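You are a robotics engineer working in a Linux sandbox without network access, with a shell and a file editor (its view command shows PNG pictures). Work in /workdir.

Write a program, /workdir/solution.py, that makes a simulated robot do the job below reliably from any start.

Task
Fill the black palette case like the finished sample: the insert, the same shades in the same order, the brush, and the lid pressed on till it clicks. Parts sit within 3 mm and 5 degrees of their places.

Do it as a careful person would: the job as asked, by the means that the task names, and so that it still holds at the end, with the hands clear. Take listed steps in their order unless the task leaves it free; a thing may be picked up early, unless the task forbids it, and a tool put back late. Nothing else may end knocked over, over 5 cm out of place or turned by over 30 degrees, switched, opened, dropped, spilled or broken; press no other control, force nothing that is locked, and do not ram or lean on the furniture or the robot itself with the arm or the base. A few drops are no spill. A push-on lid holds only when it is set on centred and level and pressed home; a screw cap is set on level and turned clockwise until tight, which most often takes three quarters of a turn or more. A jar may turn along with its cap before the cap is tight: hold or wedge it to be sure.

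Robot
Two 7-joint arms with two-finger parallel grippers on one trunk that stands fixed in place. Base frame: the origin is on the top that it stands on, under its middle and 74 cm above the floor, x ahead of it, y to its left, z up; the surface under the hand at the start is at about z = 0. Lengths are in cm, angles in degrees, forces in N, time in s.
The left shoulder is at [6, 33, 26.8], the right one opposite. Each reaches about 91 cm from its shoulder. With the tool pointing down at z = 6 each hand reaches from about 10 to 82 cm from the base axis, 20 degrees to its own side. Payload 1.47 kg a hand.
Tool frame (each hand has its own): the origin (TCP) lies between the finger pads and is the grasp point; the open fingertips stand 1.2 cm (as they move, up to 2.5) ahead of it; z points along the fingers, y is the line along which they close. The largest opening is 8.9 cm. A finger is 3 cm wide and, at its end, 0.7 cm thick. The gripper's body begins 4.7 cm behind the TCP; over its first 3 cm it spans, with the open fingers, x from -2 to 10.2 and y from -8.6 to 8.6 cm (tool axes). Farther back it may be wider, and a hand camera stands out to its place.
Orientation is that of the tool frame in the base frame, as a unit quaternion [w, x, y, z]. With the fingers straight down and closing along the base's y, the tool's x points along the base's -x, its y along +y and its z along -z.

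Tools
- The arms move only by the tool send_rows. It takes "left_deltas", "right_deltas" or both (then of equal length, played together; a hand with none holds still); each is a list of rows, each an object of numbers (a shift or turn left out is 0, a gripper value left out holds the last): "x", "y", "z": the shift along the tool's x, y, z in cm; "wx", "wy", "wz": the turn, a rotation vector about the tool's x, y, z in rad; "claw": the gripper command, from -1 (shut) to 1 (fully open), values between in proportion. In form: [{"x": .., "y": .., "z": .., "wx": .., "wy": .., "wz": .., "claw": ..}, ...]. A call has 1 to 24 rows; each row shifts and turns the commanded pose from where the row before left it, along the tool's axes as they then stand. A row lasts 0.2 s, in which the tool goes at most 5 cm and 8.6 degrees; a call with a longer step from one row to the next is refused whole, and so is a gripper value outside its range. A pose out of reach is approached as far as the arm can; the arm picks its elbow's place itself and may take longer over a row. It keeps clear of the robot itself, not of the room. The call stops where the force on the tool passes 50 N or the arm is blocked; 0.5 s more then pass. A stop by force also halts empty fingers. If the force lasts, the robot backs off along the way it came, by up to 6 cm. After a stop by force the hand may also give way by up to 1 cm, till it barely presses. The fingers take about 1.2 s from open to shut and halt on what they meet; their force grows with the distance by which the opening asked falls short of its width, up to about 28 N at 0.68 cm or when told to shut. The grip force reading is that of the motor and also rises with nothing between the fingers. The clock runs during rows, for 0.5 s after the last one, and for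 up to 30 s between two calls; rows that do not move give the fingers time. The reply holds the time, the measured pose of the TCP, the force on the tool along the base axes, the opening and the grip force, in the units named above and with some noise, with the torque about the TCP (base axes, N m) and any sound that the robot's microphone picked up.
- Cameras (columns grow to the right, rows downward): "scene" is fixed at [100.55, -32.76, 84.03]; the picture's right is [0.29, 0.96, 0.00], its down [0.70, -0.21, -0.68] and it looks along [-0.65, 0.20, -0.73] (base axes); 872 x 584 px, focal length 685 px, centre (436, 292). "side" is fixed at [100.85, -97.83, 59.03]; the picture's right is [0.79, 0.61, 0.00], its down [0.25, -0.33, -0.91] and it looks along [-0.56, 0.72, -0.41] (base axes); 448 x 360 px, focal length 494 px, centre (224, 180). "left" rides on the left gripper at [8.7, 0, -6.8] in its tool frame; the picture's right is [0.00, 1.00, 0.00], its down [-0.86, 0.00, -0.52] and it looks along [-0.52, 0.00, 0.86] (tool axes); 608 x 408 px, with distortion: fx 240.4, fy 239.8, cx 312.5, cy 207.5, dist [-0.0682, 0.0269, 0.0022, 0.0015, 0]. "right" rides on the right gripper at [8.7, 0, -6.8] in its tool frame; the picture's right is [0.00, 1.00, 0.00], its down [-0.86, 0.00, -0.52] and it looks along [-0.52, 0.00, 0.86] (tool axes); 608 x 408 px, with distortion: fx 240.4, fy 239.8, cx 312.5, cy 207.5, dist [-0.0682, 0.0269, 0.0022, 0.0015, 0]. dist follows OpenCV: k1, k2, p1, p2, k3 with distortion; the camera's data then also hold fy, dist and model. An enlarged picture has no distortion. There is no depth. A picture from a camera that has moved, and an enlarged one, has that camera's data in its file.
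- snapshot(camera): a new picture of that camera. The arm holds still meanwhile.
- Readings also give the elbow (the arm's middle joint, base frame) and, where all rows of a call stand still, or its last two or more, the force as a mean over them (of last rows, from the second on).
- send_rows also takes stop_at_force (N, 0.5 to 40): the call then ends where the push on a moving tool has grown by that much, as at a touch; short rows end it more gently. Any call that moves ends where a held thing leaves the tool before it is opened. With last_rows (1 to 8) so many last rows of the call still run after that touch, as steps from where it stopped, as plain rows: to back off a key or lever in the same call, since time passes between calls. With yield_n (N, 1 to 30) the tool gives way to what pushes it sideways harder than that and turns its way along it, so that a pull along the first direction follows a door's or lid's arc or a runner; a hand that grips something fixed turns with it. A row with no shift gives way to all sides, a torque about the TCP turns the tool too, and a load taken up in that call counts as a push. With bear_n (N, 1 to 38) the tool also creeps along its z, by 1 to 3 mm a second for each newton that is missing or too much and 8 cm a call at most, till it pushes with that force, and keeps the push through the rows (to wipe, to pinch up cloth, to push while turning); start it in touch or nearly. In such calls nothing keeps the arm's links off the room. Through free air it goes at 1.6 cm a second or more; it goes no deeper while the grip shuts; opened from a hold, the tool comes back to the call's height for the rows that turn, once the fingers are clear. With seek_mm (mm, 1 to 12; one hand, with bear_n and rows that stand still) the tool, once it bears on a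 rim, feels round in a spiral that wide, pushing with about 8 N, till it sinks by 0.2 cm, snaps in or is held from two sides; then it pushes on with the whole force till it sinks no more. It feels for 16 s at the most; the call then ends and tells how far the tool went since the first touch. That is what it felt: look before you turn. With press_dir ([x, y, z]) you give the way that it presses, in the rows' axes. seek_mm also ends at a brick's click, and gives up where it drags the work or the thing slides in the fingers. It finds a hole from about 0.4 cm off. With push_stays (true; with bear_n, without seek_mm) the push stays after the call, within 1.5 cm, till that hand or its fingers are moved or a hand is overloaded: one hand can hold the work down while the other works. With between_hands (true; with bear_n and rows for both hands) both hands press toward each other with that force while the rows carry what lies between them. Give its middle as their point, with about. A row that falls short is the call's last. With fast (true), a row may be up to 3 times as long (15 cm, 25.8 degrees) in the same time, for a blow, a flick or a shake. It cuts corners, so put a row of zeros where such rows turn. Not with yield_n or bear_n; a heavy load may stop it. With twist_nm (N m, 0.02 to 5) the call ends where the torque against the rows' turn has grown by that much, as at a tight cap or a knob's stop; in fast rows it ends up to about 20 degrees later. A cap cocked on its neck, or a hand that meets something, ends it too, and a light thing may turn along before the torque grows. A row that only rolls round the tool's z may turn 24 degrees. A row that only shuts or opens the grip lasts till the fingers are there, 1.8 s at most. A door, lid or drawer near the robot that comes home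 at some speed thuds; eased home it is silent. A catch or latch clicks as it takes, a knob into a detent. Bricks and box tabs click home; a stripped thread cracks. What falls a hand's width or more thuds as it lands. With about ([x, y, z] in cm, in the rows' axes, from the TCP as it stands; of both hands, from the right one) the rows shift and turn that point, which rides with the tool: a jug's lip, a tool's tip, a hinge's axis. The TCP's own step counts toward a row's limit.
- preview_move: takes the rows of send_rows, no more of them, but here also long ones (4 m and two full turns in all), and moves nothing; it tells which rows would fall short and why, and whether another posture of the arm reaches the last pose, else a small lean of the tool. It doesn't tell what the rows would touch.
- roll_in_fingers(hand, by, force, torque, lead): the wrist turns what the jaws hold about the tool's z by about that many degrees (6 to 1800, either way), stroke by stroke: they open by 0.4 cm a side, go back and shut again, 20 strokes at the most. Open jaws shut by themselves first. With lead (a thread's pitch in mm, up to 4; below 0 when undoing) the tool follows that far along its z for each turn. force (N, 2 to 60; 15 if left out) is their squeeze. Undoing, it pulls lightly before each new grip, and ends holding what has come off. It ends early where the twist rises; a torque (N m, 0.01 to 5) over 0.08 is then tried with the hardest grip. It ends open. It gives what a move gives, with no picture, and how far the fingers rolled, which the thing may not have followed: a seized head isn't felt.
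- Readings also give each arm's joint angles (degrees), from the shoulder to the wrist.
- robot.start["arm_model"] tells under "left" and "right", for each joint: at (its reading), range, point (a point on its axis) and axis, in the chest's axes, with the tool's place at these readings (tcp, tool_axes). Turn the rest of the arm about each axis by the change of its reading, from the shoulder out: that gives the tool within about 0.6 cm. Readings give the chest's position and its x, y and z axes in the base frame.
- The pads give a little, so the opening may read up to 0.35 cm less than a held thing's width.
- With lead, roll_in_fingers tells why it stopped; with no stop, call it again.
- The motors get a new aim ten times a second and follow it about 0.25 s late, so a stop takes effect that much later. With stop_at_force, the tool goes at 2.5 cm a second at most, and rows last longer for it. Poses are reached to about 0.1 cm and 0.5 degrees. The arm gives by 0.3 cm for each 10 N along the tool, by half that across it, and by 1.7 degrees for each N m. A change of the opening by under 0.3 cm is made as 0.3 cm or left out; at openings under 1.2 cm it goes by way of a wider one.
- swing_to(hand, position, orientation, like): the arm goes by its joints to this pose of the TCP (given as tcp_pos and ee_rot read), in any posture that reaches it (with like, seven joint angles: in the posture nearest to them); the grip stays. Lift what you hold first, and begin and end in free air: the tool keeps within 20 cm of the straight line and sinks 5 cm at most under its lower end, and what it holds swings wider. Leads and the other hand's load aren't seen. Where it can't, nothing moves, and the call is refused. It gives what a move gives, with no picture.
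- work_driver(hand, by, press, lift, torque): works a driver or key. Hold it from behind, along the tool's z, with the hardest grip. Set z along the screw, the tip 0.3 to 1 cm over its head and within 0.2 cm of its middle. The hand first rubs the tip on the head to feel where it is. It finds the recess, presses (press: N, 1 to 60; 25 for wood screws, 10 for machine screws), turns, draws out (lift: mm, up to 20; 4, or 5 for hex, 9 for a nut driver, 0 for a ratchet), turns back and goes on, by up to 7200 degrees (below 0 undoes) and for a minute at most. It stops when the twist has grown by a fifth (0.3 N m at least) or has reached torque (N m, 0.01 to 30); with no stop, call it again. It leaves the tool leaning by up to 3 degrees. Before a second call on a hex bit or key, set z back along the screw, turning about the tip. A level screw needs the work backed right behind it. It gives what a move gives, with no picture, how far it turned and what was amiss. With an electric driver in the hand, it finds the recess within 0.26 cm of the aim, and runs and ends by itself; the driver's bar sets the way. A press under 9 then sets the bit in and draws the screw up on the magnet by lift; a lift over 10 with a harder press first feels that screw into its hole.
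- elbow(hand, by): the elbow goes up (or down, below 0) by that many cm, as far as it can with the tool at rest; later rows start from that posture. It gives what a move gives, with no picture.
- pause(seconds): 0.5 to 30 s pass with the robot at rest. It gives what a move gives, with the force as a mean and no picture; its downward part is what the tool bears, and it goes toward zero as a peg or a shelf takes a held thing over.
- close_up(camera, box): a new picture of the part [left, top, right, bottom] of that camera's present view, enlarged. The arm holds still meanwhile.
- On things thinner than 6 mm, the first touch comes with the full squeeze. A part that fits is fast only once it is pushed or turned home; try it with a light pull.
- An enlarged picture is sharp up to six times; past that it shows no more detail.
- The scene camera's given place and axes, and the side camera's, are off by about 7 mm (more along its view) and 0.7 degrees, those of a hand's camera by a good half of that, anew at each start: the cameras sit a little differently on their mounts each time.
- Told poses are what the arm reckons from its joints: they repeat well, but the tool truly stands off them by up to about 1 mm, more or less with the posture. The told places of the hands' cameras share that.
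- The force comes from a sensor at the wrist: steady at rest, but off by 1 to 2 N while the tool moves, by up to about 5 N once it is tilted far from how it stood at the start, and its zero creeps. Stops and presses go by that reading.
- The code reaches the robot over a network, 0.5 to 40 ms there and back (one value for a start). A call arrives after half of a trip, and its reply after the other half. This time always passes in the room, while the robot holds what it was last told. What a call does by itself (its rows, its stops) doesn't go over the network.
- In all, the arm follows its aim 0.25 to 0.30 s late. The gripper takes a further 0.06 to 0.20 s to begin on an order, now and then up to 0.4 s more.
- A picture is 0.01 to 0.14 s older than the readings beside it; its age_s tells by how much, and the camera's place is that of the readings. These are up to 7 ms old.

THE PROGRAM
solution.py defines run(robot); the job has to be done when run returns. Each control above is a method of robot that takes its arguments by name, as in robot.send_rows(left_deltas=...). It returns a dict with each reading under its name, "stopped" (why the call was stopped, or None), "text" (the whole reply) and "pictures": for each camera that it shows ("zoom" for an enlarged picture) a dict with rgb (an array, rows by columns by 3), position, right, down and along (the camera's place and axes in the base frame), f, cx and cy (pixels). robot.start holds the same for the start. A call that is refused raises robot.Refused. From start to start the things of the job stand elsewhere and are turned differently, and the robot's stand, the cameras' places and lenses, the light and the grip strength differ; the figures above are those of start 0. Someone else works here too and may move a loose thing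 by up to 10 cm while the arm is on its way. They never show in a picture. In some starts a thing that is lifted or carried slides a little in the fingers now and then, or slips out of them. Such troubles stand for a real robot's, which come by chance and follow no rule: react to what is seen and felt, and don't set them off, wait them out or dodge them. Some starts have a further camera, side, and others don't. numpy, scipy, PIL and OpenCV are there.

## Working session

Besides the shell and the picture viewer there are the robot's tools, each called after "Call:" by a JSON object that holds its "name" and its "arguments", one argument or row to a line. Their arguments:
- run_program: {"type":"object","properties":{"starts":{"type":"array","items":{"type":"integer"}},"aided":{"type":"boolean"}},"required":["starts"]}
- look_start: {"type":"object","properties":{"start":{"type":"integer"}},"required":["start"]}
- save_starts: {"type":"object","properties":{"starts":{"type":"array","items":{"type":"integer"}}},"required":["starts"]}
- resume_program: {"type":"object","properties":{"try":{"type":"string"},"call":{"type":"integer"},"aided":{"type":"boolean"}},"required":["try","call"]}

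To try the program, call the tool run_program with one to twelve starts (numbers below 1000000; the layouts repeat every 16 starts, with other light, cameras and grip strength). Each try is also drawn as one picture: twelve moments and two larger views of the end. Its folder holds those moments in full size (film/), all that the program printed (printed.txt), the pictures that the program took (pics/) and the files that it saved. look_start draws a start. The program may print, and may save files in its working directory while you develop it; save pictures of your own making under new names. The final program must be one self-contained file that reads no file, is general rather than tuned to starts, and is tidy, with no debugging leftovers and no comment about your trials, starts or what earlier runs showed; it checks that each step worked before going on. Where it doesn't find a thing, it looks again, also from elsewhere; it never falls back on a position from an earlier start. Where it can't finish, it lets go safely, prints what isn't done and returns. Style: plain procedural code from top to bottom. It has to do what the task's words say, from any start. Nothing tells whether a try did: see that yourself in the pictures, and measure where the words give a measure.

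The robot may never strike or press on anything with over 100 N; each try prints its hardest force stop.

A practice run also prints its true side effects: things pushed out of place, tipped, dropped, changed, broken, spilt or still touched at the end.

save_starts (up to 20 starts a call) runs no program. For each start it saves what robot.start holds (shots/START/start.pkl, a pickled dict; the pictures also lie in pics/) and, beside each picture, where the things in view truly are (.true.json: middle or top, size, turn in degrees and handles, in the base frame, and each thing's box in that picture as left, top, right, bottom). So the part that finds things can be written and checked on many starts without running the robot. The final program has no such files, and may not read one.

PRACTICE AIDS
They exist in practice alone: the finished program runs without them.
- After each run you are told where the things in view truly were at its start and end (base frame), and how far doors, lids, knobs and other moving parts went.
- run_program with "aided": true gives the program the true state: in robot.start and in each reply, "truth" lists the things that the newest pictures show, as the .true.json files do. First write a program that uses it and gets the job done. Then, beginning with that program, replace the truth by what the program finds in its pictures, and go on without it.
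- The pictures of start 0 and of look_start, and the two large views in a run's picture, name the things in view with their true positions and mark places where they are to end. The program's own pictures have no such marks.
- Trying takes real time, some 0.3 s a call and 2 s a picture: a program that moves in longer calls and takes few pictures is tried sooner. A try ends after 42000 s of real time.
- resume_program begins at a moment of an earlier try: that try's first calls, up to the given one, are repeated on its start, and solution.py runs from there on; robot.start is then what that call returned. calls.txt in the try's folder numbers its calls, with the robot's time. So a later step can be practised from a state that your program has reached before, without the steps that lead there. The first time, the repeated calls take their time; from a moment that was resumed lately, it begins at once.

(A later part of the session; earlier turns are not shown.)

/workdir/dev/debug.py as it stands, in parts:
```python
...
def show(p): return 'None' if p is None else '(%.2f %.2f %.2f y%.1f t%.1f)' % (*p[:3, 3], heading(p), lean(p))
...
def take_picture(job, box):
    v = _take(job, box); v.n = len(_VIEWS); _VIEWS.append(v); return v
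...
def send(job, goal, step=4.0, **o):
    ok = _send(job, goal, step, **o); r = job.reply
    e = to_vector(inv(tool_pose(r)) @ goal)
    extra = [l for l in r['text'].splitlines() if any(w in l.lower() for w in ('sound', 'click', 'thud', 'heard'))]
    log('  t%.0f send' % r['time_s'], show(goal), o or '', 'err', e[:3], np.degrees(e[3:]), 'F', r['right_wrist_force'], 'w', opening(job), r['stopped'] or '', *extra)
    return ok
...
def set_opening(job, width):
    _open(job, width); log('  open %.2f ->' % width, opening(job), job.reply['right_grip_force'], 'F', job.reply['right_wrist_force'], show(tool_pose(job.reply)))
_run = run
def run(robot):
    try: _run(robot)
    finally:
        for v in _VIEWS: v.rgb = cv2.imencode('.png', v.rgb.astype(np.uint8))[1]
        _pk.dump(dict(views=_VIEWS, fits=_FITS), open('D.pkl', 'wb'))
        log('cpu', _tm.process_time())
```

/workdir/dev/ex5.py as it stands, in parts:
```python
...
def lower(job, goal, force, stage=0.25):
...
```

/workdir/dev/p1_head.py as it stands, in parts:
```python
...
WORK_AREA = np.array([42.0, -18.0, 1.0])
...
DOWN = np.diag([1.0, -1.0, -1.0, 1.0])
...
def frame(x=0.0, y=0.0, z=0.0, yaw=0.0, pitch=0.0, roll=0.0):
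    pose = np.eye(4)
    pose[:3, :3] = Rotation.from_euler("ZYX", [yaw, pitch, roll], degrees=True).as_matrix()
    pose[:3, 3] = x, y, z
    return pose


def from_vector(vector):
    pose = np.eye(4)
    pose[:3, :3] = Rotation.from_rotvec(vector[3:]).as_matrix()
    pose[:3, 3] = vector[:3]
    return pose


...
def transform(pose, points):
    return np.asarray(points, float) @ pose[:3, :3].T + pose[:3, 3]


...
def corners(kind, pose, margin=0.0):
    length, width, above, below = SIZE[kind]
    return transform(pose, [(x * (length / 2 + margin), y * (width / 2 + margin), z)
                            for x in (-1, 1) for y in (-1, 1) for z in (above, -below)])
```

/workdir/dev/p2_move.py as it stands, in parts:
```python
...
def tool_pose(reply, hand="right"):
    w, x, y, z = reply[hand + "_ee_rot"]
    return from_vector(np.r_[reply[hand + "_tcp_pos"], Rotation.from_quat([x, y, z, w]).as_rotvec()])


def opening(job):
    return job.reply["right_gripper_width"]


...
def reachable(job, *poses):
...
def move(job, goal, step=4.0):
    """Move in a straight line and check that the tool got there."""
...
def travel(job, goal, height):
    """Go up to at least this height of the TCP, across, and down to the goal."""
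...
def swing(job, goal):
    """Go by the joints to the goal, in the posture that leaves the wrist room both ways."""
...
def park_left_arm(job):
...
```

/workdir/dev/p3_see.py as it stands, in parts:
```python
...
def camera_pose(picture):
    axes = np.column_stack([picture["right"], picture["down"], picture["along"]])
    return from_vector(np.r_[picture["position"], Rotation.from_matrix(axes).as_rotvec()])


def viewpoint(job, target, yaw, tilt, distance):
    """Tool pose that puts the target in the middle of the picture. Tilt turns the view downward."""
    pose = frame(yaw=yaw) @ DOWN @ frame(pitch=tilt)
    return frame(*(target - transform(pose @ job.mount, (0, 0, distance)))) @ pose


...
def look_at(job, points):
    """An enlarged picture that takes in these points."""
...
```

```bash
cd /workdir; head -14 runs/008_start0/log.txt | cut -c1-200; cat > dev/pics.py <<'E'
import sys,pickle,glob,cv2,numpy as np
def load(run):
    f=glob.glob(f'/workdir/runs/{run}*/D.pkl'); assert len(f)==1,f
    D=pickle.load(open(f[0],'rb'))
    for v in D['views']: v.rgb=cv2.imdecode(v.rgb,1).astype(np.float32)
    return D
def sheet(ims,cols=2,scale=1.0,out='/tmp/a.png'):
    ims=[cv2.resize(np.clip(i,0,255).astype(np.uint8),(int(608*scale),int(408*scale)),interpolation=cv2.INTER_AREA) for i in ims]
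    while len(ims)%cols: ims.append(ims[0]*0)
    cv2.imwrite(out,np.vstack([np.hstack(ims[k:k+cols]) for k in range(0,len(ims),cols)])[...,::-1])
if __name__=='__main__':
    D=load(sys.argv[1]); ims=[]
    for n in sys.argv[2].split(','):
        im=D['views'][int(n)].rgb.astype(np.uint8); cv2.putText(im,n,(5,25),0,0.8,(255,0,0),2); ims.append(im)
    sheet(ims,int(sys.argv[3]) if len(sys.argv)>3 else 2,float(sys.argv[4]) if len(sys.argv)>4 else 1)
E
python3 dev/pics.py 008 16,17,18,21,38,42,46,47
```

```text
  t6 send (43.92 -16.22 34.88 y45.0 t20.0)  err [-0.04 -0.03  0.04] [ 0.18  0.11 -0.22] F [0.2, 0.0, 0.1] w 8.88 
  t14 send (37.78 -15.99 16.31 y90.0 t15.0)  err [0.03 0.   0.  ] [ 0.02 -0.11 -0.16] F [0.1, 0.0, 0.4] w 8.88 
  t17 send (33.81 -20.49 11.47 y135.0 t0.0)  err [-0.05  0.04 -0.03] [ 0.21 -0.09 -0.18] F [0.1, 0.3, 0.1] w 8.88 
  t20 send (42.29 -12.00 11.00 y135.0 t0.0)  err [ 0.02 -0.04  0.  ] [ 0.06 -0.15 -0.28] F [0.2, 0.0, 0.0] w 8.88 
  t20 send (42.29 -12.00 8.97 y135.0 t0.0)  err [ 0.03 -0.04  0.04] [ 0.06 -0.15 -0.28] F [0.2, 0.1, 0.1] w 8.88 
  t22 send (42.29 -12.00 11.00 y135.0 t0.0)  err [-0.01  0.01 -0.01] [ 0.26  0.02 -0.28] F [0.0, 0.0, 0.0] w 8.88 
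  t25 send (38.92 -14.89 12.39 y45.0 t0.0)  err [ 0.03 -0.02  0.07] [ 0.04 -0.11 -0.08] F [0.2, 0.2, -0.1] w 8.88 
  t30 send (36.50 -14.91 14.29 y-45.0 t20.0)  err [0.01 0.04 0.07] [-0.09 -0.15 -0.17] F [0.5, -0.1, 0.0] w 8.88 
  t32 send (41.59 -11.51 11.00 y-45.0 t0.0)  err [-0.06  0.05  0.09] [-0.26 -0.02 -0.03] F [0.2, 0.4, 0.1] w 8.88 
  t32 send (41.59 -11.51 8.97 y-45.0 t0.0)  err [0.01 0.05 0.14] [-0.26 -0.02  0.08] F [0.1, 0.0, 0.1] w 8.88 
  t34 send (41.59 -11.51 11.00 y-45.0 t0.0)  err [-0.01  0.02  0.05] [-0.3  -0.12  0.08] F [0.2, 0.0, -0.4] w 8.88 
  t35 send (33.11 -20.00 11.47 y-45.0 t0.0)  err [ 0.02 -0.01  0.01] [-0.41 -0.08  0.08] F [0.0, 0.3, -0.1] w 8.88 
  t38 send (37.35 -15.75 11.00 y-45.0 t0.0)  err [-0.02 -0.05  0.05] [-0.3  -0.12  0.08] F [0.2, -0.1, 0.0] w 8.88 
  t40 send (37.35 -15.75 8.97 y-45.0 t0.0)  err [0.   0.02 0.1 ] [-0.15 -0.06  0.08] F [0.1, 0.1, 0.1] w 8.88 
```

View /tmp/a.png

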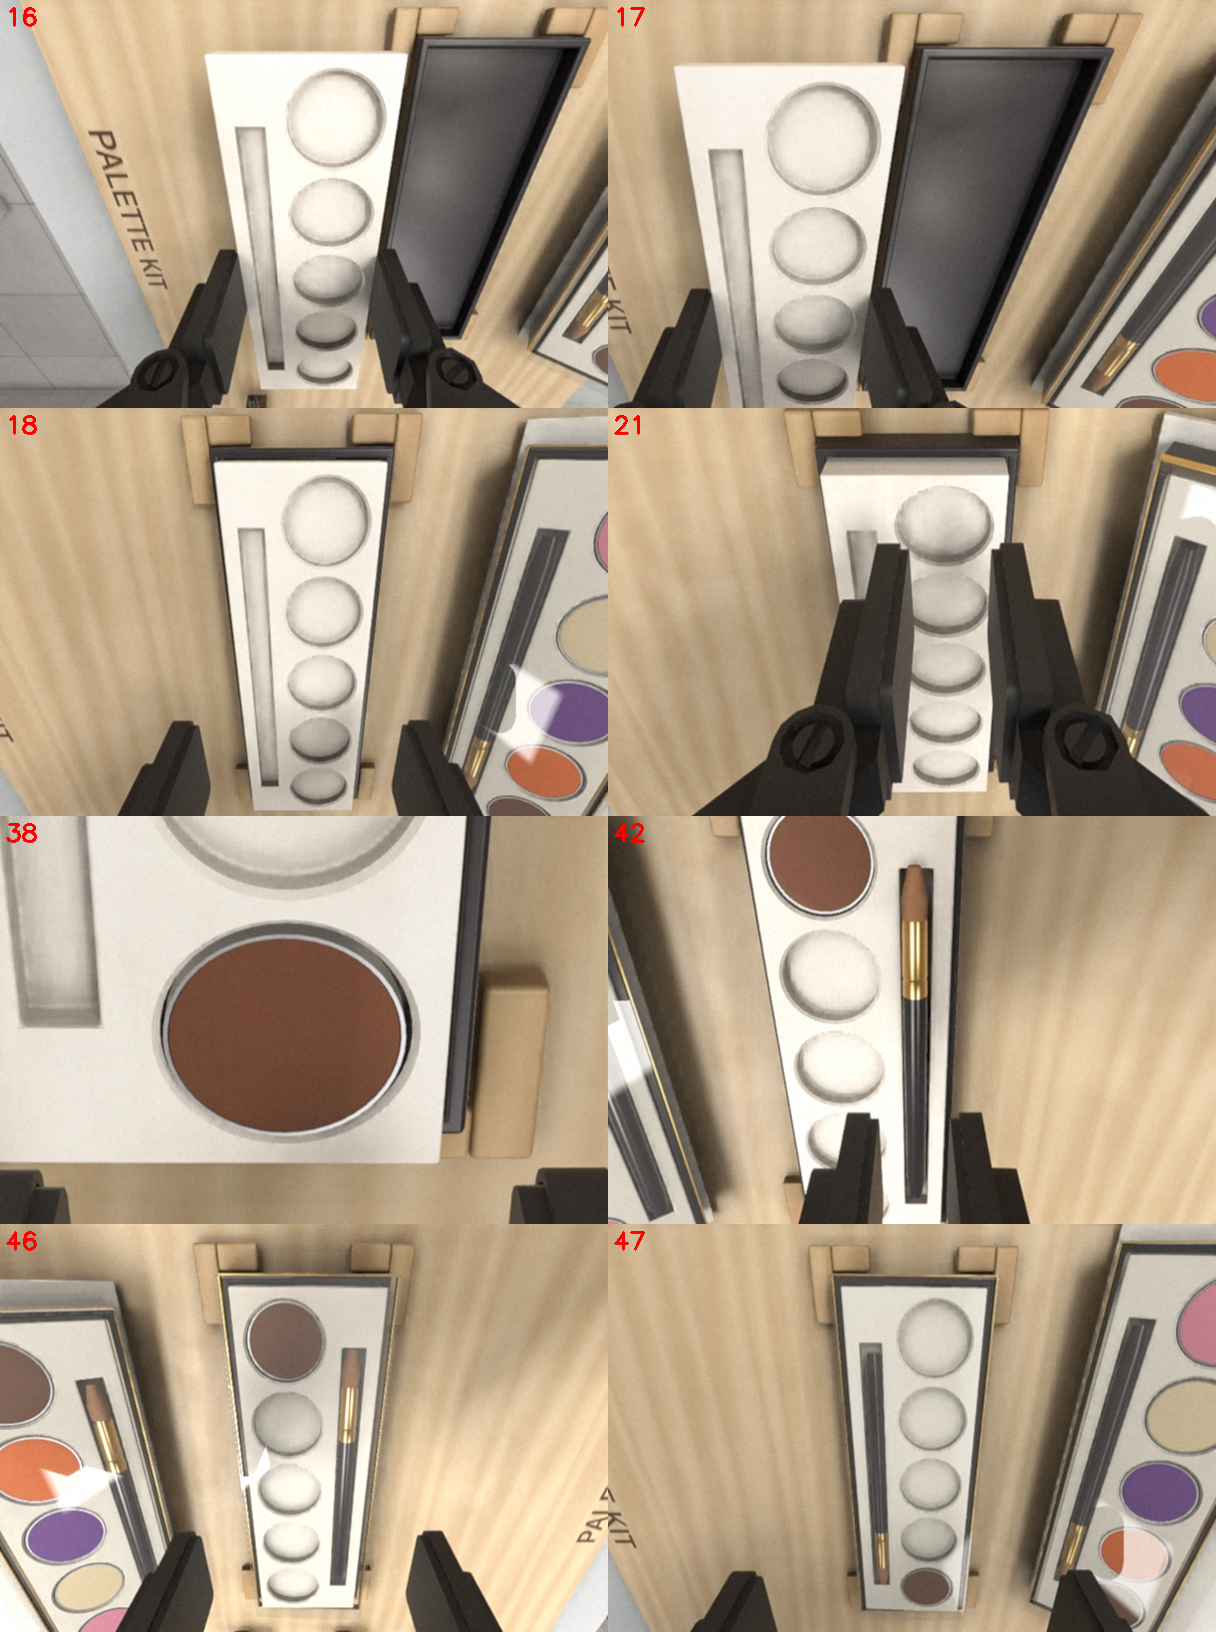

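```bash
cd /workdir; sed -n '50,75p' runs/008_start0/calls.txt | cut -c1-150; grep -n -A16 '===== palette lid' runs/008_start0/log.txt | cut -c1-170; grep -B1 'open 1.80' runs/008_start0/log.txt | cut -c1-150
```

```text
50 46.2 s send_rows
51 48.7 s send_rows
52 49.8 s pause
53 50.7 s send_rows
54 52.2 s send_rows
55 53.2 s pause
56 53.9 s send_rows
57 59.0 s send_rows
58 59.7 s send_rows
59 60.7 s pause
60 60.7 s close_up
61 62.5 s send_rows
62 63.6 s send_rows
63 64.8 s send_rows
64 65.9 s send_rows
65 66.8 s send_rows
66 68.6 s send_rows
67 69.6 s pause
68 71.5 s send_rows
69 72.2 s send_rows
70 77.3 s send_rows
71 78.0 s send_rows
72 79.0 s pause
73 79.0 s close_up
74 80.1 s pause
75 80.1 s close_up
262:===== palette lid
263-  open 7.19 -> 7.25 0.0 F [-0.1, 0.1, 0.3] (38.84 -14.68 9.45 y135.1 t0.4)
264-  t321 send (38.84 -14.72 11.00 y134.6 t0.4)  err [-0.06 -0.04  0.01] [0.   0.   0.62] F [-0.1, 0.2, 0.2] w 7.25 
265-  t324 send (13.70 -6.20 11.00 y43.0 t0.0)  err [ 0.22 -0.04 -0.03] [ 0.3  -0.13  0.54] F [0.2, 0.1, 0.2] w 7.25 
266-  t326 send (13.70 -6.20 7.47 y43.0 t0.0)  err [ 0.2  -0.08 -0.01] [ 0.04 -0.11  0.58] F [-0.2, 0.4, 0.4] w 7.25 
267-    fit#30 lid [43] from (13.70 -6.20 1.27 y43.0 t0.0) -> (13.69 -6.22 1.44 y43.2 t0.5) q0.99
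268-  t328 send (13.69 -6.22 4.45 y43.2 t0.0) {'stop_at_force': 5} err [ 0.22 -0.02 -0.03] [ 0.04 -0.11  0.38] F [-0.1, 0.2, 0.3] w 7.25 
269-  t330 send (13.77 -6.12 4.20 y43.0 t0.1) {'stop_at_force': 4} err [ 0.21 -0.08 -0.04] [ 0.07 -0.17  0.6 ] F [0.0, 0.0, 0.5] w 7.25 
270-  t331 send (13.78 -6.06 3.95 y42.8 t0.1) {'stop_at_force': 4} err [ 0.21 -0.15 -0.05] [ 0.09 -0.23  0.32] F [-0.1, 0.0, 0.5] w 7.25 
271-  t332 send (13.75 -6.01 3.70 y42.8 t0.2) {'stop_at_force': 4} err [ 0.24 -0.09  0.  ] [ 0.12 -0.3   0.24] F [0.1, 0.2, 0.5] w 7.25 
272-  t332 send (13.78 -6.00 3.64 y42.9 t0.3) {'stop_at_force': 4} err [ 0.26 -0.09  0.07] [ 0.14 -0.36  0.16] F [0.0, 0.1, 0.6] w 7.25 
273-  t333 send (13.80 -5.99 3.58 y43.0 t0.3) {'stop_at_force': 4} err [ 0.2  -0.09  0.01] [ 0.13 -0.32  0.07] F [0.0, 0.0, 0.6] w 7.25 
274-  open 4.99 -> 5.8 27.8 F [0.0, 0.8, 0.3] (13.72 -6.20 3.59 y43.5 t0.0)
275-  t338 send (13.80 -5.99 6.58 y43.0 t0.3)  err [ 0.21 -0.09  0.02] [ 0.17 -0.43  0.59] F [0.0, 0.3, -0.4] w 5.8 
276-  t338 send (13.80 -5.99 8.00 y43.0 t0.3)  err [ 0.21 -0.12  0.02] [ 0.13 -0.32  0.54] F [-0.2, 0.1, -0.3] w 5.8 
277-  t342 send (42.63 -11.03 8.00 y134.8 t0.0)  err [0.05 0.03 0.06] [0.   0.   0.14] F [0.0, 0.3, 0.0] w 5.8 
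278-  t342 send (42.63 -11.03 7.54 y134.8 t0.0)  err [0.05 0.05 0.04] [0.   0.   0.03] F [0.0, 0.1, 0.3] w 5.8 
  t107 send (52.66 -37.09 4.72 y-44.6 t0.0) {'stop_at_force': 4} err [-0.06 -0.17  0.12] [ 0.27 -0.24 -0.35] F [0.1, 0.3, 0.2] w 4.04 
  open 1.80 -> 1.8 0.0 F [-0.2, -0.3, 3.4] (52.63 -37.26 5.02 y-45.0 t0.4)
--
  t142 send (44.35 -29.12 4.85 y-45.0 t0.3) {'stop_at_force': 4} err [-0.02 -0.05  0.  ] [-0.06 -0.02  0.06] F [0.0, 0.2, 0.2] w 4.04 
  open 1.80 -> 1.88 0.0 F [0.1, 0.2, 1.0] (44.35 -29.14 5.03 y-44.8 t0.2)
--
  t178 send (62.38 -27.43 4.82 y-45.1 t0.1) {'stop_at_force': 4} err [ 0.07  0.09 -0.02] [-0.56  0.03  0.4 ] F [0.0, 0.2, 0.4] w 3.96 
  open 1.80 -> 1.76 0.5 F [1.3, 0.4, 2.9] (62.50 -27.28 4.97 y-44.7 t0.6)
--
  t217 send (54.29 -19.20 4.76 y-44.9 t0.2) {'stop_at_force': 4} err [-0.01 -0.01  0.09] [ 0.23  0.03 -0.27] F [-0.2, 0.2, 0.3] w 3.96 
  open 1.80 -> 1.8 0.0 F [0.6, 0.3, 3.6] (54.40 -19.14 5.03 y-45.2 t0.3)
--
  t253 send (53.42 -28.34 4.78 y-45.1 t0.2) {'stop_at_force': 4} err [-0.02  0.11  0.01] [-0.03  0.29 -0.07] F [-0.1, 0.1, 0.3] w 4.0 
  open 1.80 -> 2.59 27.3 F [-0.1, 0.3, 0.3] (53.50 -28.29 4.69 y-45.1 t0.1)
```

```bash
cd /workdir; python3 - <<'E'
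s=open('dev/ex5.py').read()
head=s[:s.index('def run(')]
open('dev/ex6.py','w').write(head+'''
def run(robot):
    job = SimpleNamespace(robot=robot, load=None, reply=robot.pause(seconds=0.5))
    job.aim = frame(42.57,-11.08,7.02,-45) @ DOWN
    def st(tag):
        r=job.reply; print(tag, show(tool_pose(r)), r.get('right_mean force', r['right_wrist_force']), opening(job), r['right_torque'], [l for l in r['text'].splitlines() if 'heard' in l], (r['stopped'] or '')[:30])
    goal = frame(37.74,-15.95,4.4,-45) @ DOWN
    move(job, frame(z=1.6) @ goal); lower(job, goal, 3); st('touch')
    for f in (3,5,7,9,12,15,18,22,26,30):
        job.reply = robot.send_rows(right_deltas=[{'z': 0}] * 6, bear_n=f); st(f)
    job.aim = tool_pose(job.reply)
    set_opening(job, 6); st('open'); move(job, frame(z=2) @ goal)
    set_opening(job, 3.4)
    send(job, goal, 0.1, stop_at_force=3); st('top')
    for f in (15,25,35):
        job.reply = robot.send_rows(right_deltas=[{'z': 0}] * 6, bear_n=f); st(f)
    job.aim = tool_pose(job.reply); move(job, frame(z=2) @ goal)
    set_opening(job, 0)
    for name,x,y,z in (('insert end',7,1.6,2.7),('well',0,-0.8,2.7),('board',0,8,1.0),('board',-10,8,1.0)):
        g = goal @ frame(x,y); g[2,3] = z+2.4
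        travel(job, frame(z=1) @ g, 7); send(job, frame(z=-1) @ g, 0.1, stop_at_force=3); st(name)
    move(job, frame(z=12) @ goal)
''')
E
cat dev/p1_head.py dev/p2_move.py dev/p3_see.py dev/ex6.py dev/debug.py > solution.py
```

```text
(no output)
```

Call:
{"name": "resume_program", "arguments": {
  "try": "008_start0",
  "call": 75
}}

```text
start 0: the program ran to its end; ended at 149 s after 48 calls; force stops 1, the hardest at 50 N; side effects: none; picture: runs/009_start0/film.png
truly, at the start (base frame, cm): palette insert middle [22.3, 5.8, 1.5], turned -42.0 degrees; pink eyeshadow middle [52.6, -37.2, 2.3], turned 135.0 degrees; cream eyeshadow middle [44.4, -29.1, 2.3], turned 135.0 degrees; purple eyeshadow middle [62.4, -27.3, 2.3], turned 135.0 degrees; orange eyeshadow middle [54.3, -19.2, 2.3], turned 135.0 degrees; brown eyeshadow middle [53.5, -28.3, 2.3], turned 135.0 degrees; eye brush middle [30.6, 6.6, 2.1], turned 135.0 degrees; palette lid middle [13.7, -6.2, 1.4], turned 43.0 degrees; blue eyeshadow middle [48.5, -33.2, 2.3], turned 135.0 degrees; finished sample middle [30.1, -23.6, 3.9], turned 135.0 degrees; green eyeshadow middle [49.4, -24.2, 2.3], turned 135.0 degrees; palette case middle [37.7, -16.0, 1.5], turned 135.0 degrees; palette kit board middle [38.4, -15.3, 1.1], turned 135.0 degrees
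truly, at the end (base frame, cm): palette insert middle [37.8, -16.1, 1.9], turned 135.0 degrees; pink eyeshadow middle [52.6, -37.2, 2.3], turned 135.0 degrees; cream eyeshadow middle [44.4, -29.1, 2.3], turned 135.0 degrees; purple eyeshadow middle [62.5, -27.3, 2.3], turned 135.0 degrees; orange eyeshadow middle [54.3, -19.2, 2.3], turned 135.0 degrees; brown eyeshadow middle [53.5, -28.3, 2.3], turned 135.0 degrees; eye brush middle [30.6, 6.6, 2.1], turned 135.0 degrees; palette lid middle [13.7, -6.2, 1.4], turned 43.0 degrees; palette case middle [37.7, -16.1, 1.5], turned 135.0 degrees; palette kit board middle [38.4, -15.3, 1.1], turned 135.0 degrees; finished sample middle [30.4, -25.0, 3.9], turned 128.0 degrees; green eyeshadow middle [49.4, -24.2, 2.3], turned 135.0 degrees; blue eyeshadow middle [48.5, -33.2, 2.3], turned 135.0 degrees
touch (37.71 -16.00 4.82 y-45.0 t0.1) [0.1, 0.1, -0.5] 5.08 [-0.02, 0.02, 0.01] [] stopped in row 3 (right hand):
3 (37.73 -15.98 4.81 y-45.0 t0.3) [-0.36, 0.1, 2.67] 5.08 [0.22, 0.14, 0.03] [] 
5 (37.73 -15.93 4.80 y-45.0 t0.3) [-0.71, -0.33, 4.8] 5.08 [0.05, 0.18, 0.07] [] 
7 (37.75 -15.92 4.80 y-45.0 t0.3) [-1.26, -0.8, 6.39] 5.08 [-0.15, -0.01, -0.06] [] 
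9 (37.76 -15.92 4.78 y-45.0 t0.3) [-1.99, -0.51, 8.14] 5.08 [-0.13, 0.03, -0.14] [] 
12 (37.79 -15.91 4.75 y-45.0 t0.4) [-1.59, -0.83, 11.02] 5.08 [-0.04, 0.1, -0.04] [] 
15 (37.81 -15.91 4.57 y-44.9 t0.4) [-2.98, -1.84, 14.0] 5.08 [-0.07, 0.08, 0.07] [] 
18 (37.81 -15.91 4.57 y-44.9 t0.4) [-4.4, -2.75, 17.46] 5.08 [0.0, 0.13, 0.08] [] 
22 (37.82 -15.91 4.54 y-44.9 t0.3) [-5.76, -3.69, 21.29] 5.08 [-0.03, 0.18, 0.08] [] 
26 (37.84 -15.92 4.35 y-45.0 t0.3) [-6.5, -4.52, 24.5] 5.08 [-0.02, 0.37, 0.12] [] 
30 (37.85 -15.91 4.28 y-45.0 t0.3) [-8.16, -5.47, 29.57] 5.08 [-0.08, 0.46, 0.1] [] 
open (37.82 -15.92 4.29 y-45.0 t0.3) [-0.02, 0.24, -0.03] 6.04 [-0.05, -0.02, 0.0] [] 
top (37.80 -15.92 4.98 y-45.0 t0.3) [0.2, 0.3, 1.2] 3.44 [-0.01, -0.04, 0.0] [] stopped in row 16 (right hand)
15 (37.99 -15.79 4.96 y-44.9 t0.6) [-1.98, 0.16, 13.25] 3.08 [-0.26, -0.02, 0.0] [] 
25 (38.04 -15.74 4.89 y-44.9 t0.2) [-4.59, -0.58, 23.95] 3.17 [-0.32, 0.3, -0.03] [] 
35 (38.11 -15.72 4.86 y-44.9 t0.1) [-6.47, -2.27, 34.5] 3.24 [-0.53, 0.6, -0.03] [] 
insert end (41.58 -22.00 4.87 y-44.9 t0.2) [-0.2, 0.1, 0.8] 0.0 [-0.03, 0.01, 0.01] [] stopped in row 14 (right hand)
well (38.26 -15.41 4.86 y-44.9 t0.2) [0.3, 0.0, 0.5] 0.0 [-0.02, 0.01, 0.0] [] stopped in row 14 (right hand)
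board (32.52 -21.38 6.31 y-44.9 t0.6) [0.2, 0.3, 0.3] 0.0 [0.0, 0.0, 0.0] [] stopped in row 6 (right hand):
board (24.96 -14.54 3.99 y-45.0 t0.5) [0.3, 0.2, 0.6] 0.0 [-0.04, 0.01, 0.0] [] stopped in row 7 (right hand):
```

```bash
cd /workdir; python3 - <<'E'
s=open('dev/ex5.py').read()
head=s[:s.index('def run(')]
open('dev/ex6.py','w').write(head+'''
def run(robot):
    job = SimpleNamespace(robot=robot, load=None, reply=robot.pause(seconds=0.5))
    job.aim = tool_pose(job.reply)
    def st(tag):
        r=job.reply; print(tag, show(tool_pose(r)), r.get('right_mean force', r['right_wrist_force']), opening(job), [l for l in r['text'].splitlines() if 'heard' in l], (r['stopped'] or '')[:20])
    goal = frame(37.7,-16,4.4,-45) @ DOWN
    move(job, frame(z=3) @ goal)
    set_opening(job, 0)
    for name,x,y,z in (('floor',0,0,1.4),('floor',5,0,1.4),('rim',0,-2.9,2),('board',0,-7,1.0)):
        g = goal @ frame(x,y); g[2,3] = z+2.4
        travel(job, frame(z=1) @ g, 6); send(job, frame(z=-1) @ g, 0.1, stop_at_force=3); st(name)
    move(job, frame(z=5) @ job.aim)
    lens = robot.snapshot(camera='right')['pictures']['right']; job.lens = lens
    job.mount = inv(tool_pose(job.reply)) @ camera_pose(lens); job.correction = from_vector(np.r_[.07,0,.5,0,0,0])
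    set_opening(job, 8.8)
    case = frame(37.7,-16,2,135)
    for yaw,pts in ((-45,[(-8.3,-2.9,0),(-5,0,-1)]),(45,[(-2,1.5,-1),(2,3.5,0)]),(45,[(5,1.5,-1),(8.5,3.5,0)]),(-45,[(8.5,3,0),(5,0,-1)])):
        p = transform(case, pts)
        travel(job, viewpoint(job, p.mean(0), yaw, -8, 16), 9); look_at(job, p)
    p = transform(case, [(-9,6,0),(-5,12,3)])
    travel(job, viewpoint(job, p.mean(0), -45, -15, 20), 12); look_at(job, p)
    p = transform(case, [(-9,6,0),(-4,9,3)])
    travel(job, viewpoint(job, p.mean(0), 45, -15, 19), 12); look_at(job, p)
''')
E
cat dev/p1_head.py dev/p2_move.py dev/p3_see.py dev/ex6.py dev/debug.py > solution.py
```

```text
(no output)
```

Call:
{"name": "resume_program", "arguments": {
  "try": "008_start0",
  "call": 53
}}

```text
start 0: the program ran to its end; ended at 106 s after 49 calls; force stops 0; side effects: none; picture: runs/010_start0/film.png
truly, at the start (base frame, cm): palette insert middle [22.3, 5.8, 1.5], turned -42.0 degrees; pink eyeshadow middle [52.6, -37.2, 2.3], turned 135.0 degrees; cream eyeshadow middle [44.4, -29.1, 2.3], turned 135.0 degrees; purple eyeshadow middle [62.4, -27.3, 2.3], turned 135.0 degrees; orange eyeshadow middle [54.3, -19.2, 2.3], turned 135.0 degrees; brown eyeshadow middle [53.5, -28.3, 2.3], turned 135.0 degrees; eye brush middle [30.6, 6.6, 2.1], turned 135.0 degrees; palette lid middle [13.7, -6.2, 1.4], turned 43.0 degrees; blue eyeshadow middle [48.5, -33.2, 2.3], turned 135.0 degrees; finished sample middle [30.1, -23.6, 3.9], turned 135.0 degrees; green eyeshadow middle [49.4, -24.2, 2.3], turned 135.0 degrees; palette case middle [37.7, -16.0, 1.5], turned 135.0 degrees; palette kit board middle [38.4, -15.3, 1.1], turned 135.0 degrees
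truly, at the end (base frame, cm): palette insert middle [22.3, 5.8, 1.5], turned -42.0 degrees; pink eyeshadow middle [52.6, -37.2, 2.3], turned 135.0 degrees; cream eyeshadow middle [44.4, -29.1, 2.3], turned 135.0 degrees; purple eyeshadow middle [62.4, -27.3, 2.3], turned 135.0 degrees; orange eyeshadow middle [54.3, -19.2, 2.3], turned 135.0 degrees; brown eyeshadow middle [53.5, -28.3, 2.3], turned 135.0 degrees; eye brush middle [30.6, 6.6, 2.1], turned 135.0 degrees; palette lid middle [13.7, -6.2, 1.4], turned 43.0 degrees; finished sample middle [30.1, -23.6, 3.9], turned 135.0 degrees; palette case middle [37.8, -16.0, 1.5], turned 135.0 degrees; green eyeshadow middle [49.4, -24.2, 2.3], turned 135.0 degrees; palette kit board middle [38.4, -15.3, 1.1], turned 135.0 degrees; blue eyeshadow middle [48.5, -33.2, 2.3], turned 135.0 degrees
floor (37.72 -16.00 3.76 y-45.0 t0.0) [0.0, 0.0, 0.3] 0.0 [] stopped in row 13 (r
floor (41.26 -19.52 3.76 y-45.0 t0.0) [-0.1, 0.1, 0.4] 0.0 [] stopped in row 13 (r
rim (39.76 -13.97 4.44 y-45.0 t0.0) [-0.1, 0.2, 0.7] 0.0 [] stopped in row 12 (r
board (42.58 -11.05 3.36 y-45.0 t0.2) [-0.2, 0.0, 0.5] 0.0 [] stopped in row 13 (r
```

```bash
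cd /workdir; python3 dev/pics.py 010 0,1,2,3,4,5
```

```text
(no output)
```

View /tmp/a.png

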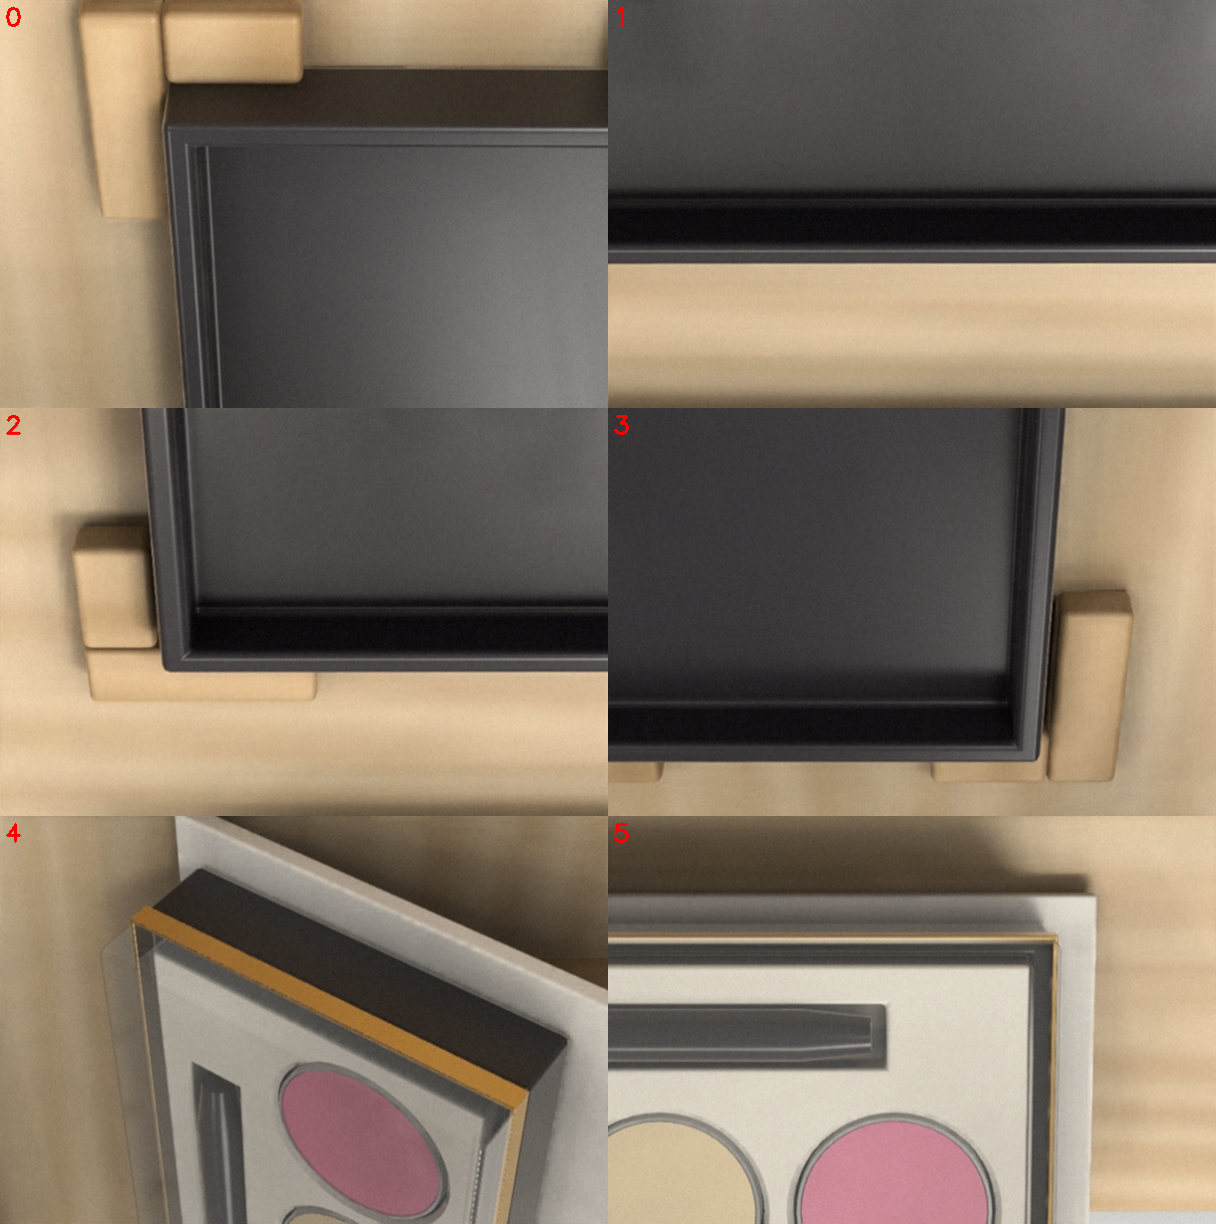

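```bash
cd /workdir; python3 dev/pics.py 008 0,2,4,1,3,5 3 0.8; python3 - <<'E'
s=open('dev/ex5.py').read()
head=s[:s.index('def run(')]
open('dev/ex7.py','w').write(head+'''
def run(robot):
    lens = robot.start["pictures"]["right"]
    job = SimpleNamespace(robot=robot, reply=robot.start, aim=tool_pose(robot.start), lens=lens, load=None,
                          mount=inv(tool_pose(robot.start)) @ camera_pose(lens), correction=np.eye(4))
    T = {t['name']: t for t in robot.start['truth']}
    _pk.dump(T, open('T.pkl', 'wb'))
    def tp(n, z): return frame(T[n]['centre'][0], T[n]['centre'][1], z, T[n]['yaw'])
    park_left_arm(job)
    swing(job, viewpoint(job, WORK_AREA, 45, 20, 44))
    take_picture(job, (0, 0, 608, 408))
    case = tp('palette case', 2.0)
    for yaw, tilt, dist, side in ((90, 15, 24, 0), (135, 0, 18, 5), (135, 0, 18, -6), (45, 0, 20, 0), (-45, 20, 22, 0), (-45, 0, 18, -6), (-45, 0, 18, 5)):
        travel(job, viewpoint(job, transform(case, (0, side, 0)), yaw, tilt, dist), 11)
        look_at(job, corners('case', case, 1.5))
    for yaw, tilt, dist in ((-10, 15, 25), (45, 0, 25), (100, 15, 25)):
        s = case @ frame(0, 8.9, 2.5, roll=30)
        travel(job, viewpoint(job, s[:3, 3], yaw, tilt, dist), 11)
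        look_at(job, corners('case', s, 1.5))
    travel(job, viewpoint(job, transform(case, (0, 6, -1)), 45, 25, 46), 12)
    [take_picture(job, (x, y, x + 228, y + 153)) for x in (10, 190, 370) for y in (20, 160)]
''')
E
cat dev/p1_head.py dev/p2_move.py dev/p3_see.py dev/ex7.py dev/debug.py > solution.py
```

```text
(no output)
```

View /tmp/a.png

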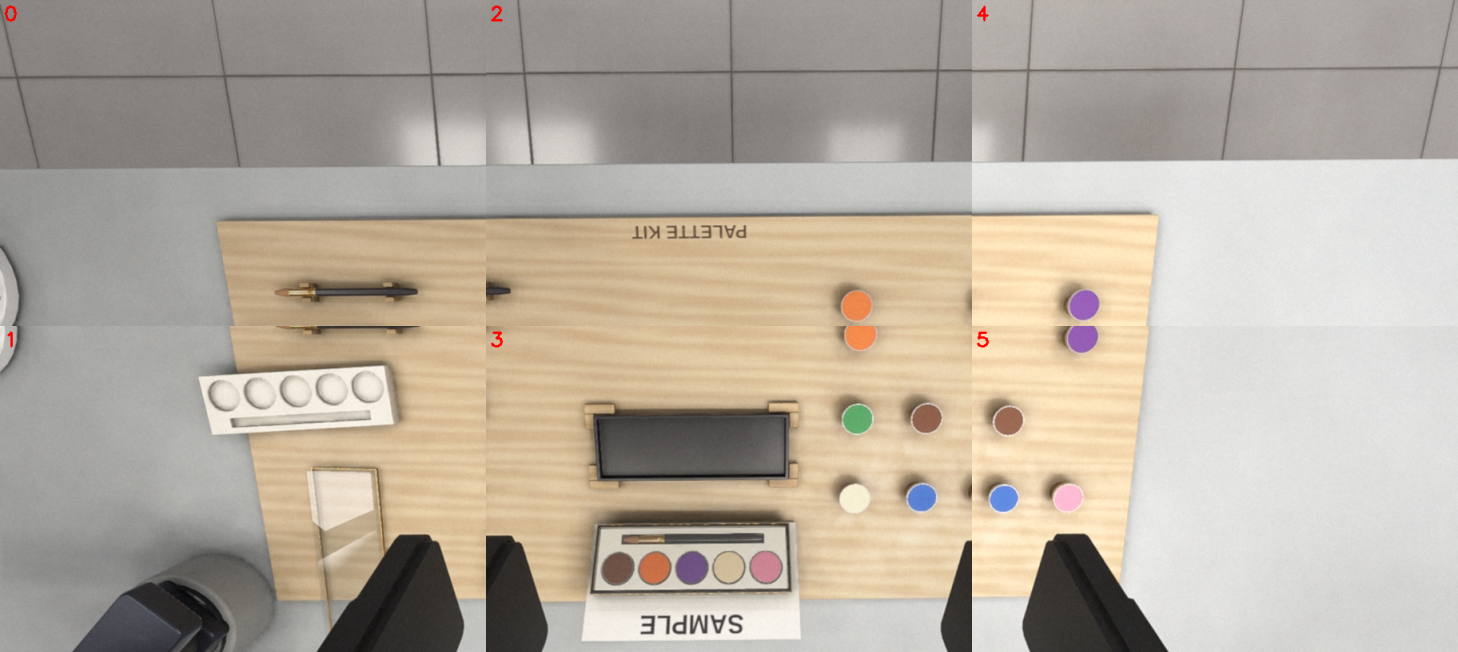

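```bash
cd /workdir; python3 - <<'E'
import json,glob
for s in range(16):
    T={}
    for f in glob.glob(f'shots/{s}/pics/*.true.json'):
        d=json.load(open(f)); d=d if isinstance(d,list) else d.get('things',d)
        for t in d: T[t['name']]=t
    print(s,[(n.split()[1],T[n]['centre'][:2],T[n]['yaw']) for n in ('palette case','palette insert','palette lid','eye brush') if n in T])
s=open('dev/ex7.py').read()
i=s.index("    travel(job, viewpoint(job, transform(case, (0, 6, -1))")
s=s[:i]+'''    for u in (-24, -8, 8, 24):
        eye = transform(case, (u, 1, 36))
        pose = frame(yaw=135) @ DOWN @ frame(pitch=14)
        pose = frame(*(eye - (pose @ job.mount)[:3, 3])) @ pose
        print(reachable(job, pose), travel(job, pose, 12), end=' ')
        take_picture(job, (121, 10, 486, 255))
'''
open('dev/ex7.py','w').write(s)
E
cat dev/p1_head.py dev/p2_move.py dev/p3_see.py dev/ex7.py dev/debug.py > solution.py
```

```text
0 [('case', [37.7, -16.0], 135.0), ('insert', [22.3, 5.8], -42.0), ('lid', [13.7, -6.2], 43.0), ('brush', [30.6, 6.6], 135.0)]
1 [('case', [41.2, -19.6], 135.0), ('insert', [28.5, -2.6], 135.0), ('lid', [23.8, -17.5], 46.0), ('brush', [34.2, 3.1], 135.0)]
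2 [('case', [37.7, -16.0], 135.0), ('insert', [25.0, 0.9], 135.0), ('lid', [15.7, -6.5], -42.0), ('brush', [30.6, 6.6], 135.0)]
3 [('case', [37.7, -16.0], 135.0), ('insert', [25.0, 0.9], 135.0), ('lid', [15.6, -9.6], 65.0), ('brush', [30.6, 6.6], 135.0)]
4 [('case', [37.7, -16.0], 135.0), ('insert', [19.0, 5.9], -66.0), ('lid', [15.5, -11.2], 89.0), ('brush', [30.6, 6.6], 135.0)]
5 [('case', [37.7, -16.0], 135.0), ('insert', [20.9, 4.3], -75.0), ('lid', [10.4, -8.6], -127.0), ('brush', [30.6, 6.6], 135.0)]
6 [('case', [37.7, -16.0], 135.0), ('insert', [23.5, 1.3], 131.0), ('lid', [9.6, -10.1], 57.0), ('brush', [30.6, 6.6], 135.0)]
7 [('case', [37.7, -16.0], 135.0), ('insert', [24.0, 5.5], -41.0), ('lid', [18.2, -5.8], 135.0), ('brush', [30.6, 6.6], 135.0)]
8 [('case', [37.7, -16.1], 135.0), ('insert', [20.2, -1.5], -3.0), ('lid', [47.9, -5.5], 105.0), ('brush', [30.6, 6.6], 135.0)]
9 [('case', [37.7, -16.0], 135.0), ('insert', [40.1, -0.6], -145.0), ('lid', [17.6, -11.9], 40.0), ('brush', [30.6, 6.6], 135.0)]
10 [('case', [37.7, -16.0], 135.0), ('insert', [25.0, 0.9], 135.0), ('lid', [12.2, -8.8], -118.0), ('brush', [30.6, 6.6], 135.0)]
11 [('case', [37.7, -16.0], 135.0), ('insert', [25.0, 0.9], 135.0), ('lid', [18.2, -5.8], 135.0), ('brush', [30.6, 6.6], 135.0)]
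12 [('case', [44.8, -23.1], 135.0), ('insert', [32.0, -6.1], 135.0), ('lid', [25.3, -12.9], 135.0), ('brush', [37.7, -0.5], 135.0)]
13 [('case', [37.7, -16.0], 135.0), ('insert', [25.0, 0.9], 135.0), ('lid', [18.2, -5.8], 135.0), ('brush', [30.6, 6.6], 135.0)]
14 [('case', [44.8, -23.1], 135.0), ('insert', [32.0, -6.1], 135.0), ('lid', [25.3, -12.9], 135.0), ('brush', [37.7, -0.5], 135.0)]
15 [('case', [44.8, -23.1], 135.0), ('insert', [32.0, -6.1], 135.0), ('lid', [25.3, -12.9], 135.0), ('brush', [37.7, -0.5], 135.0)]
```

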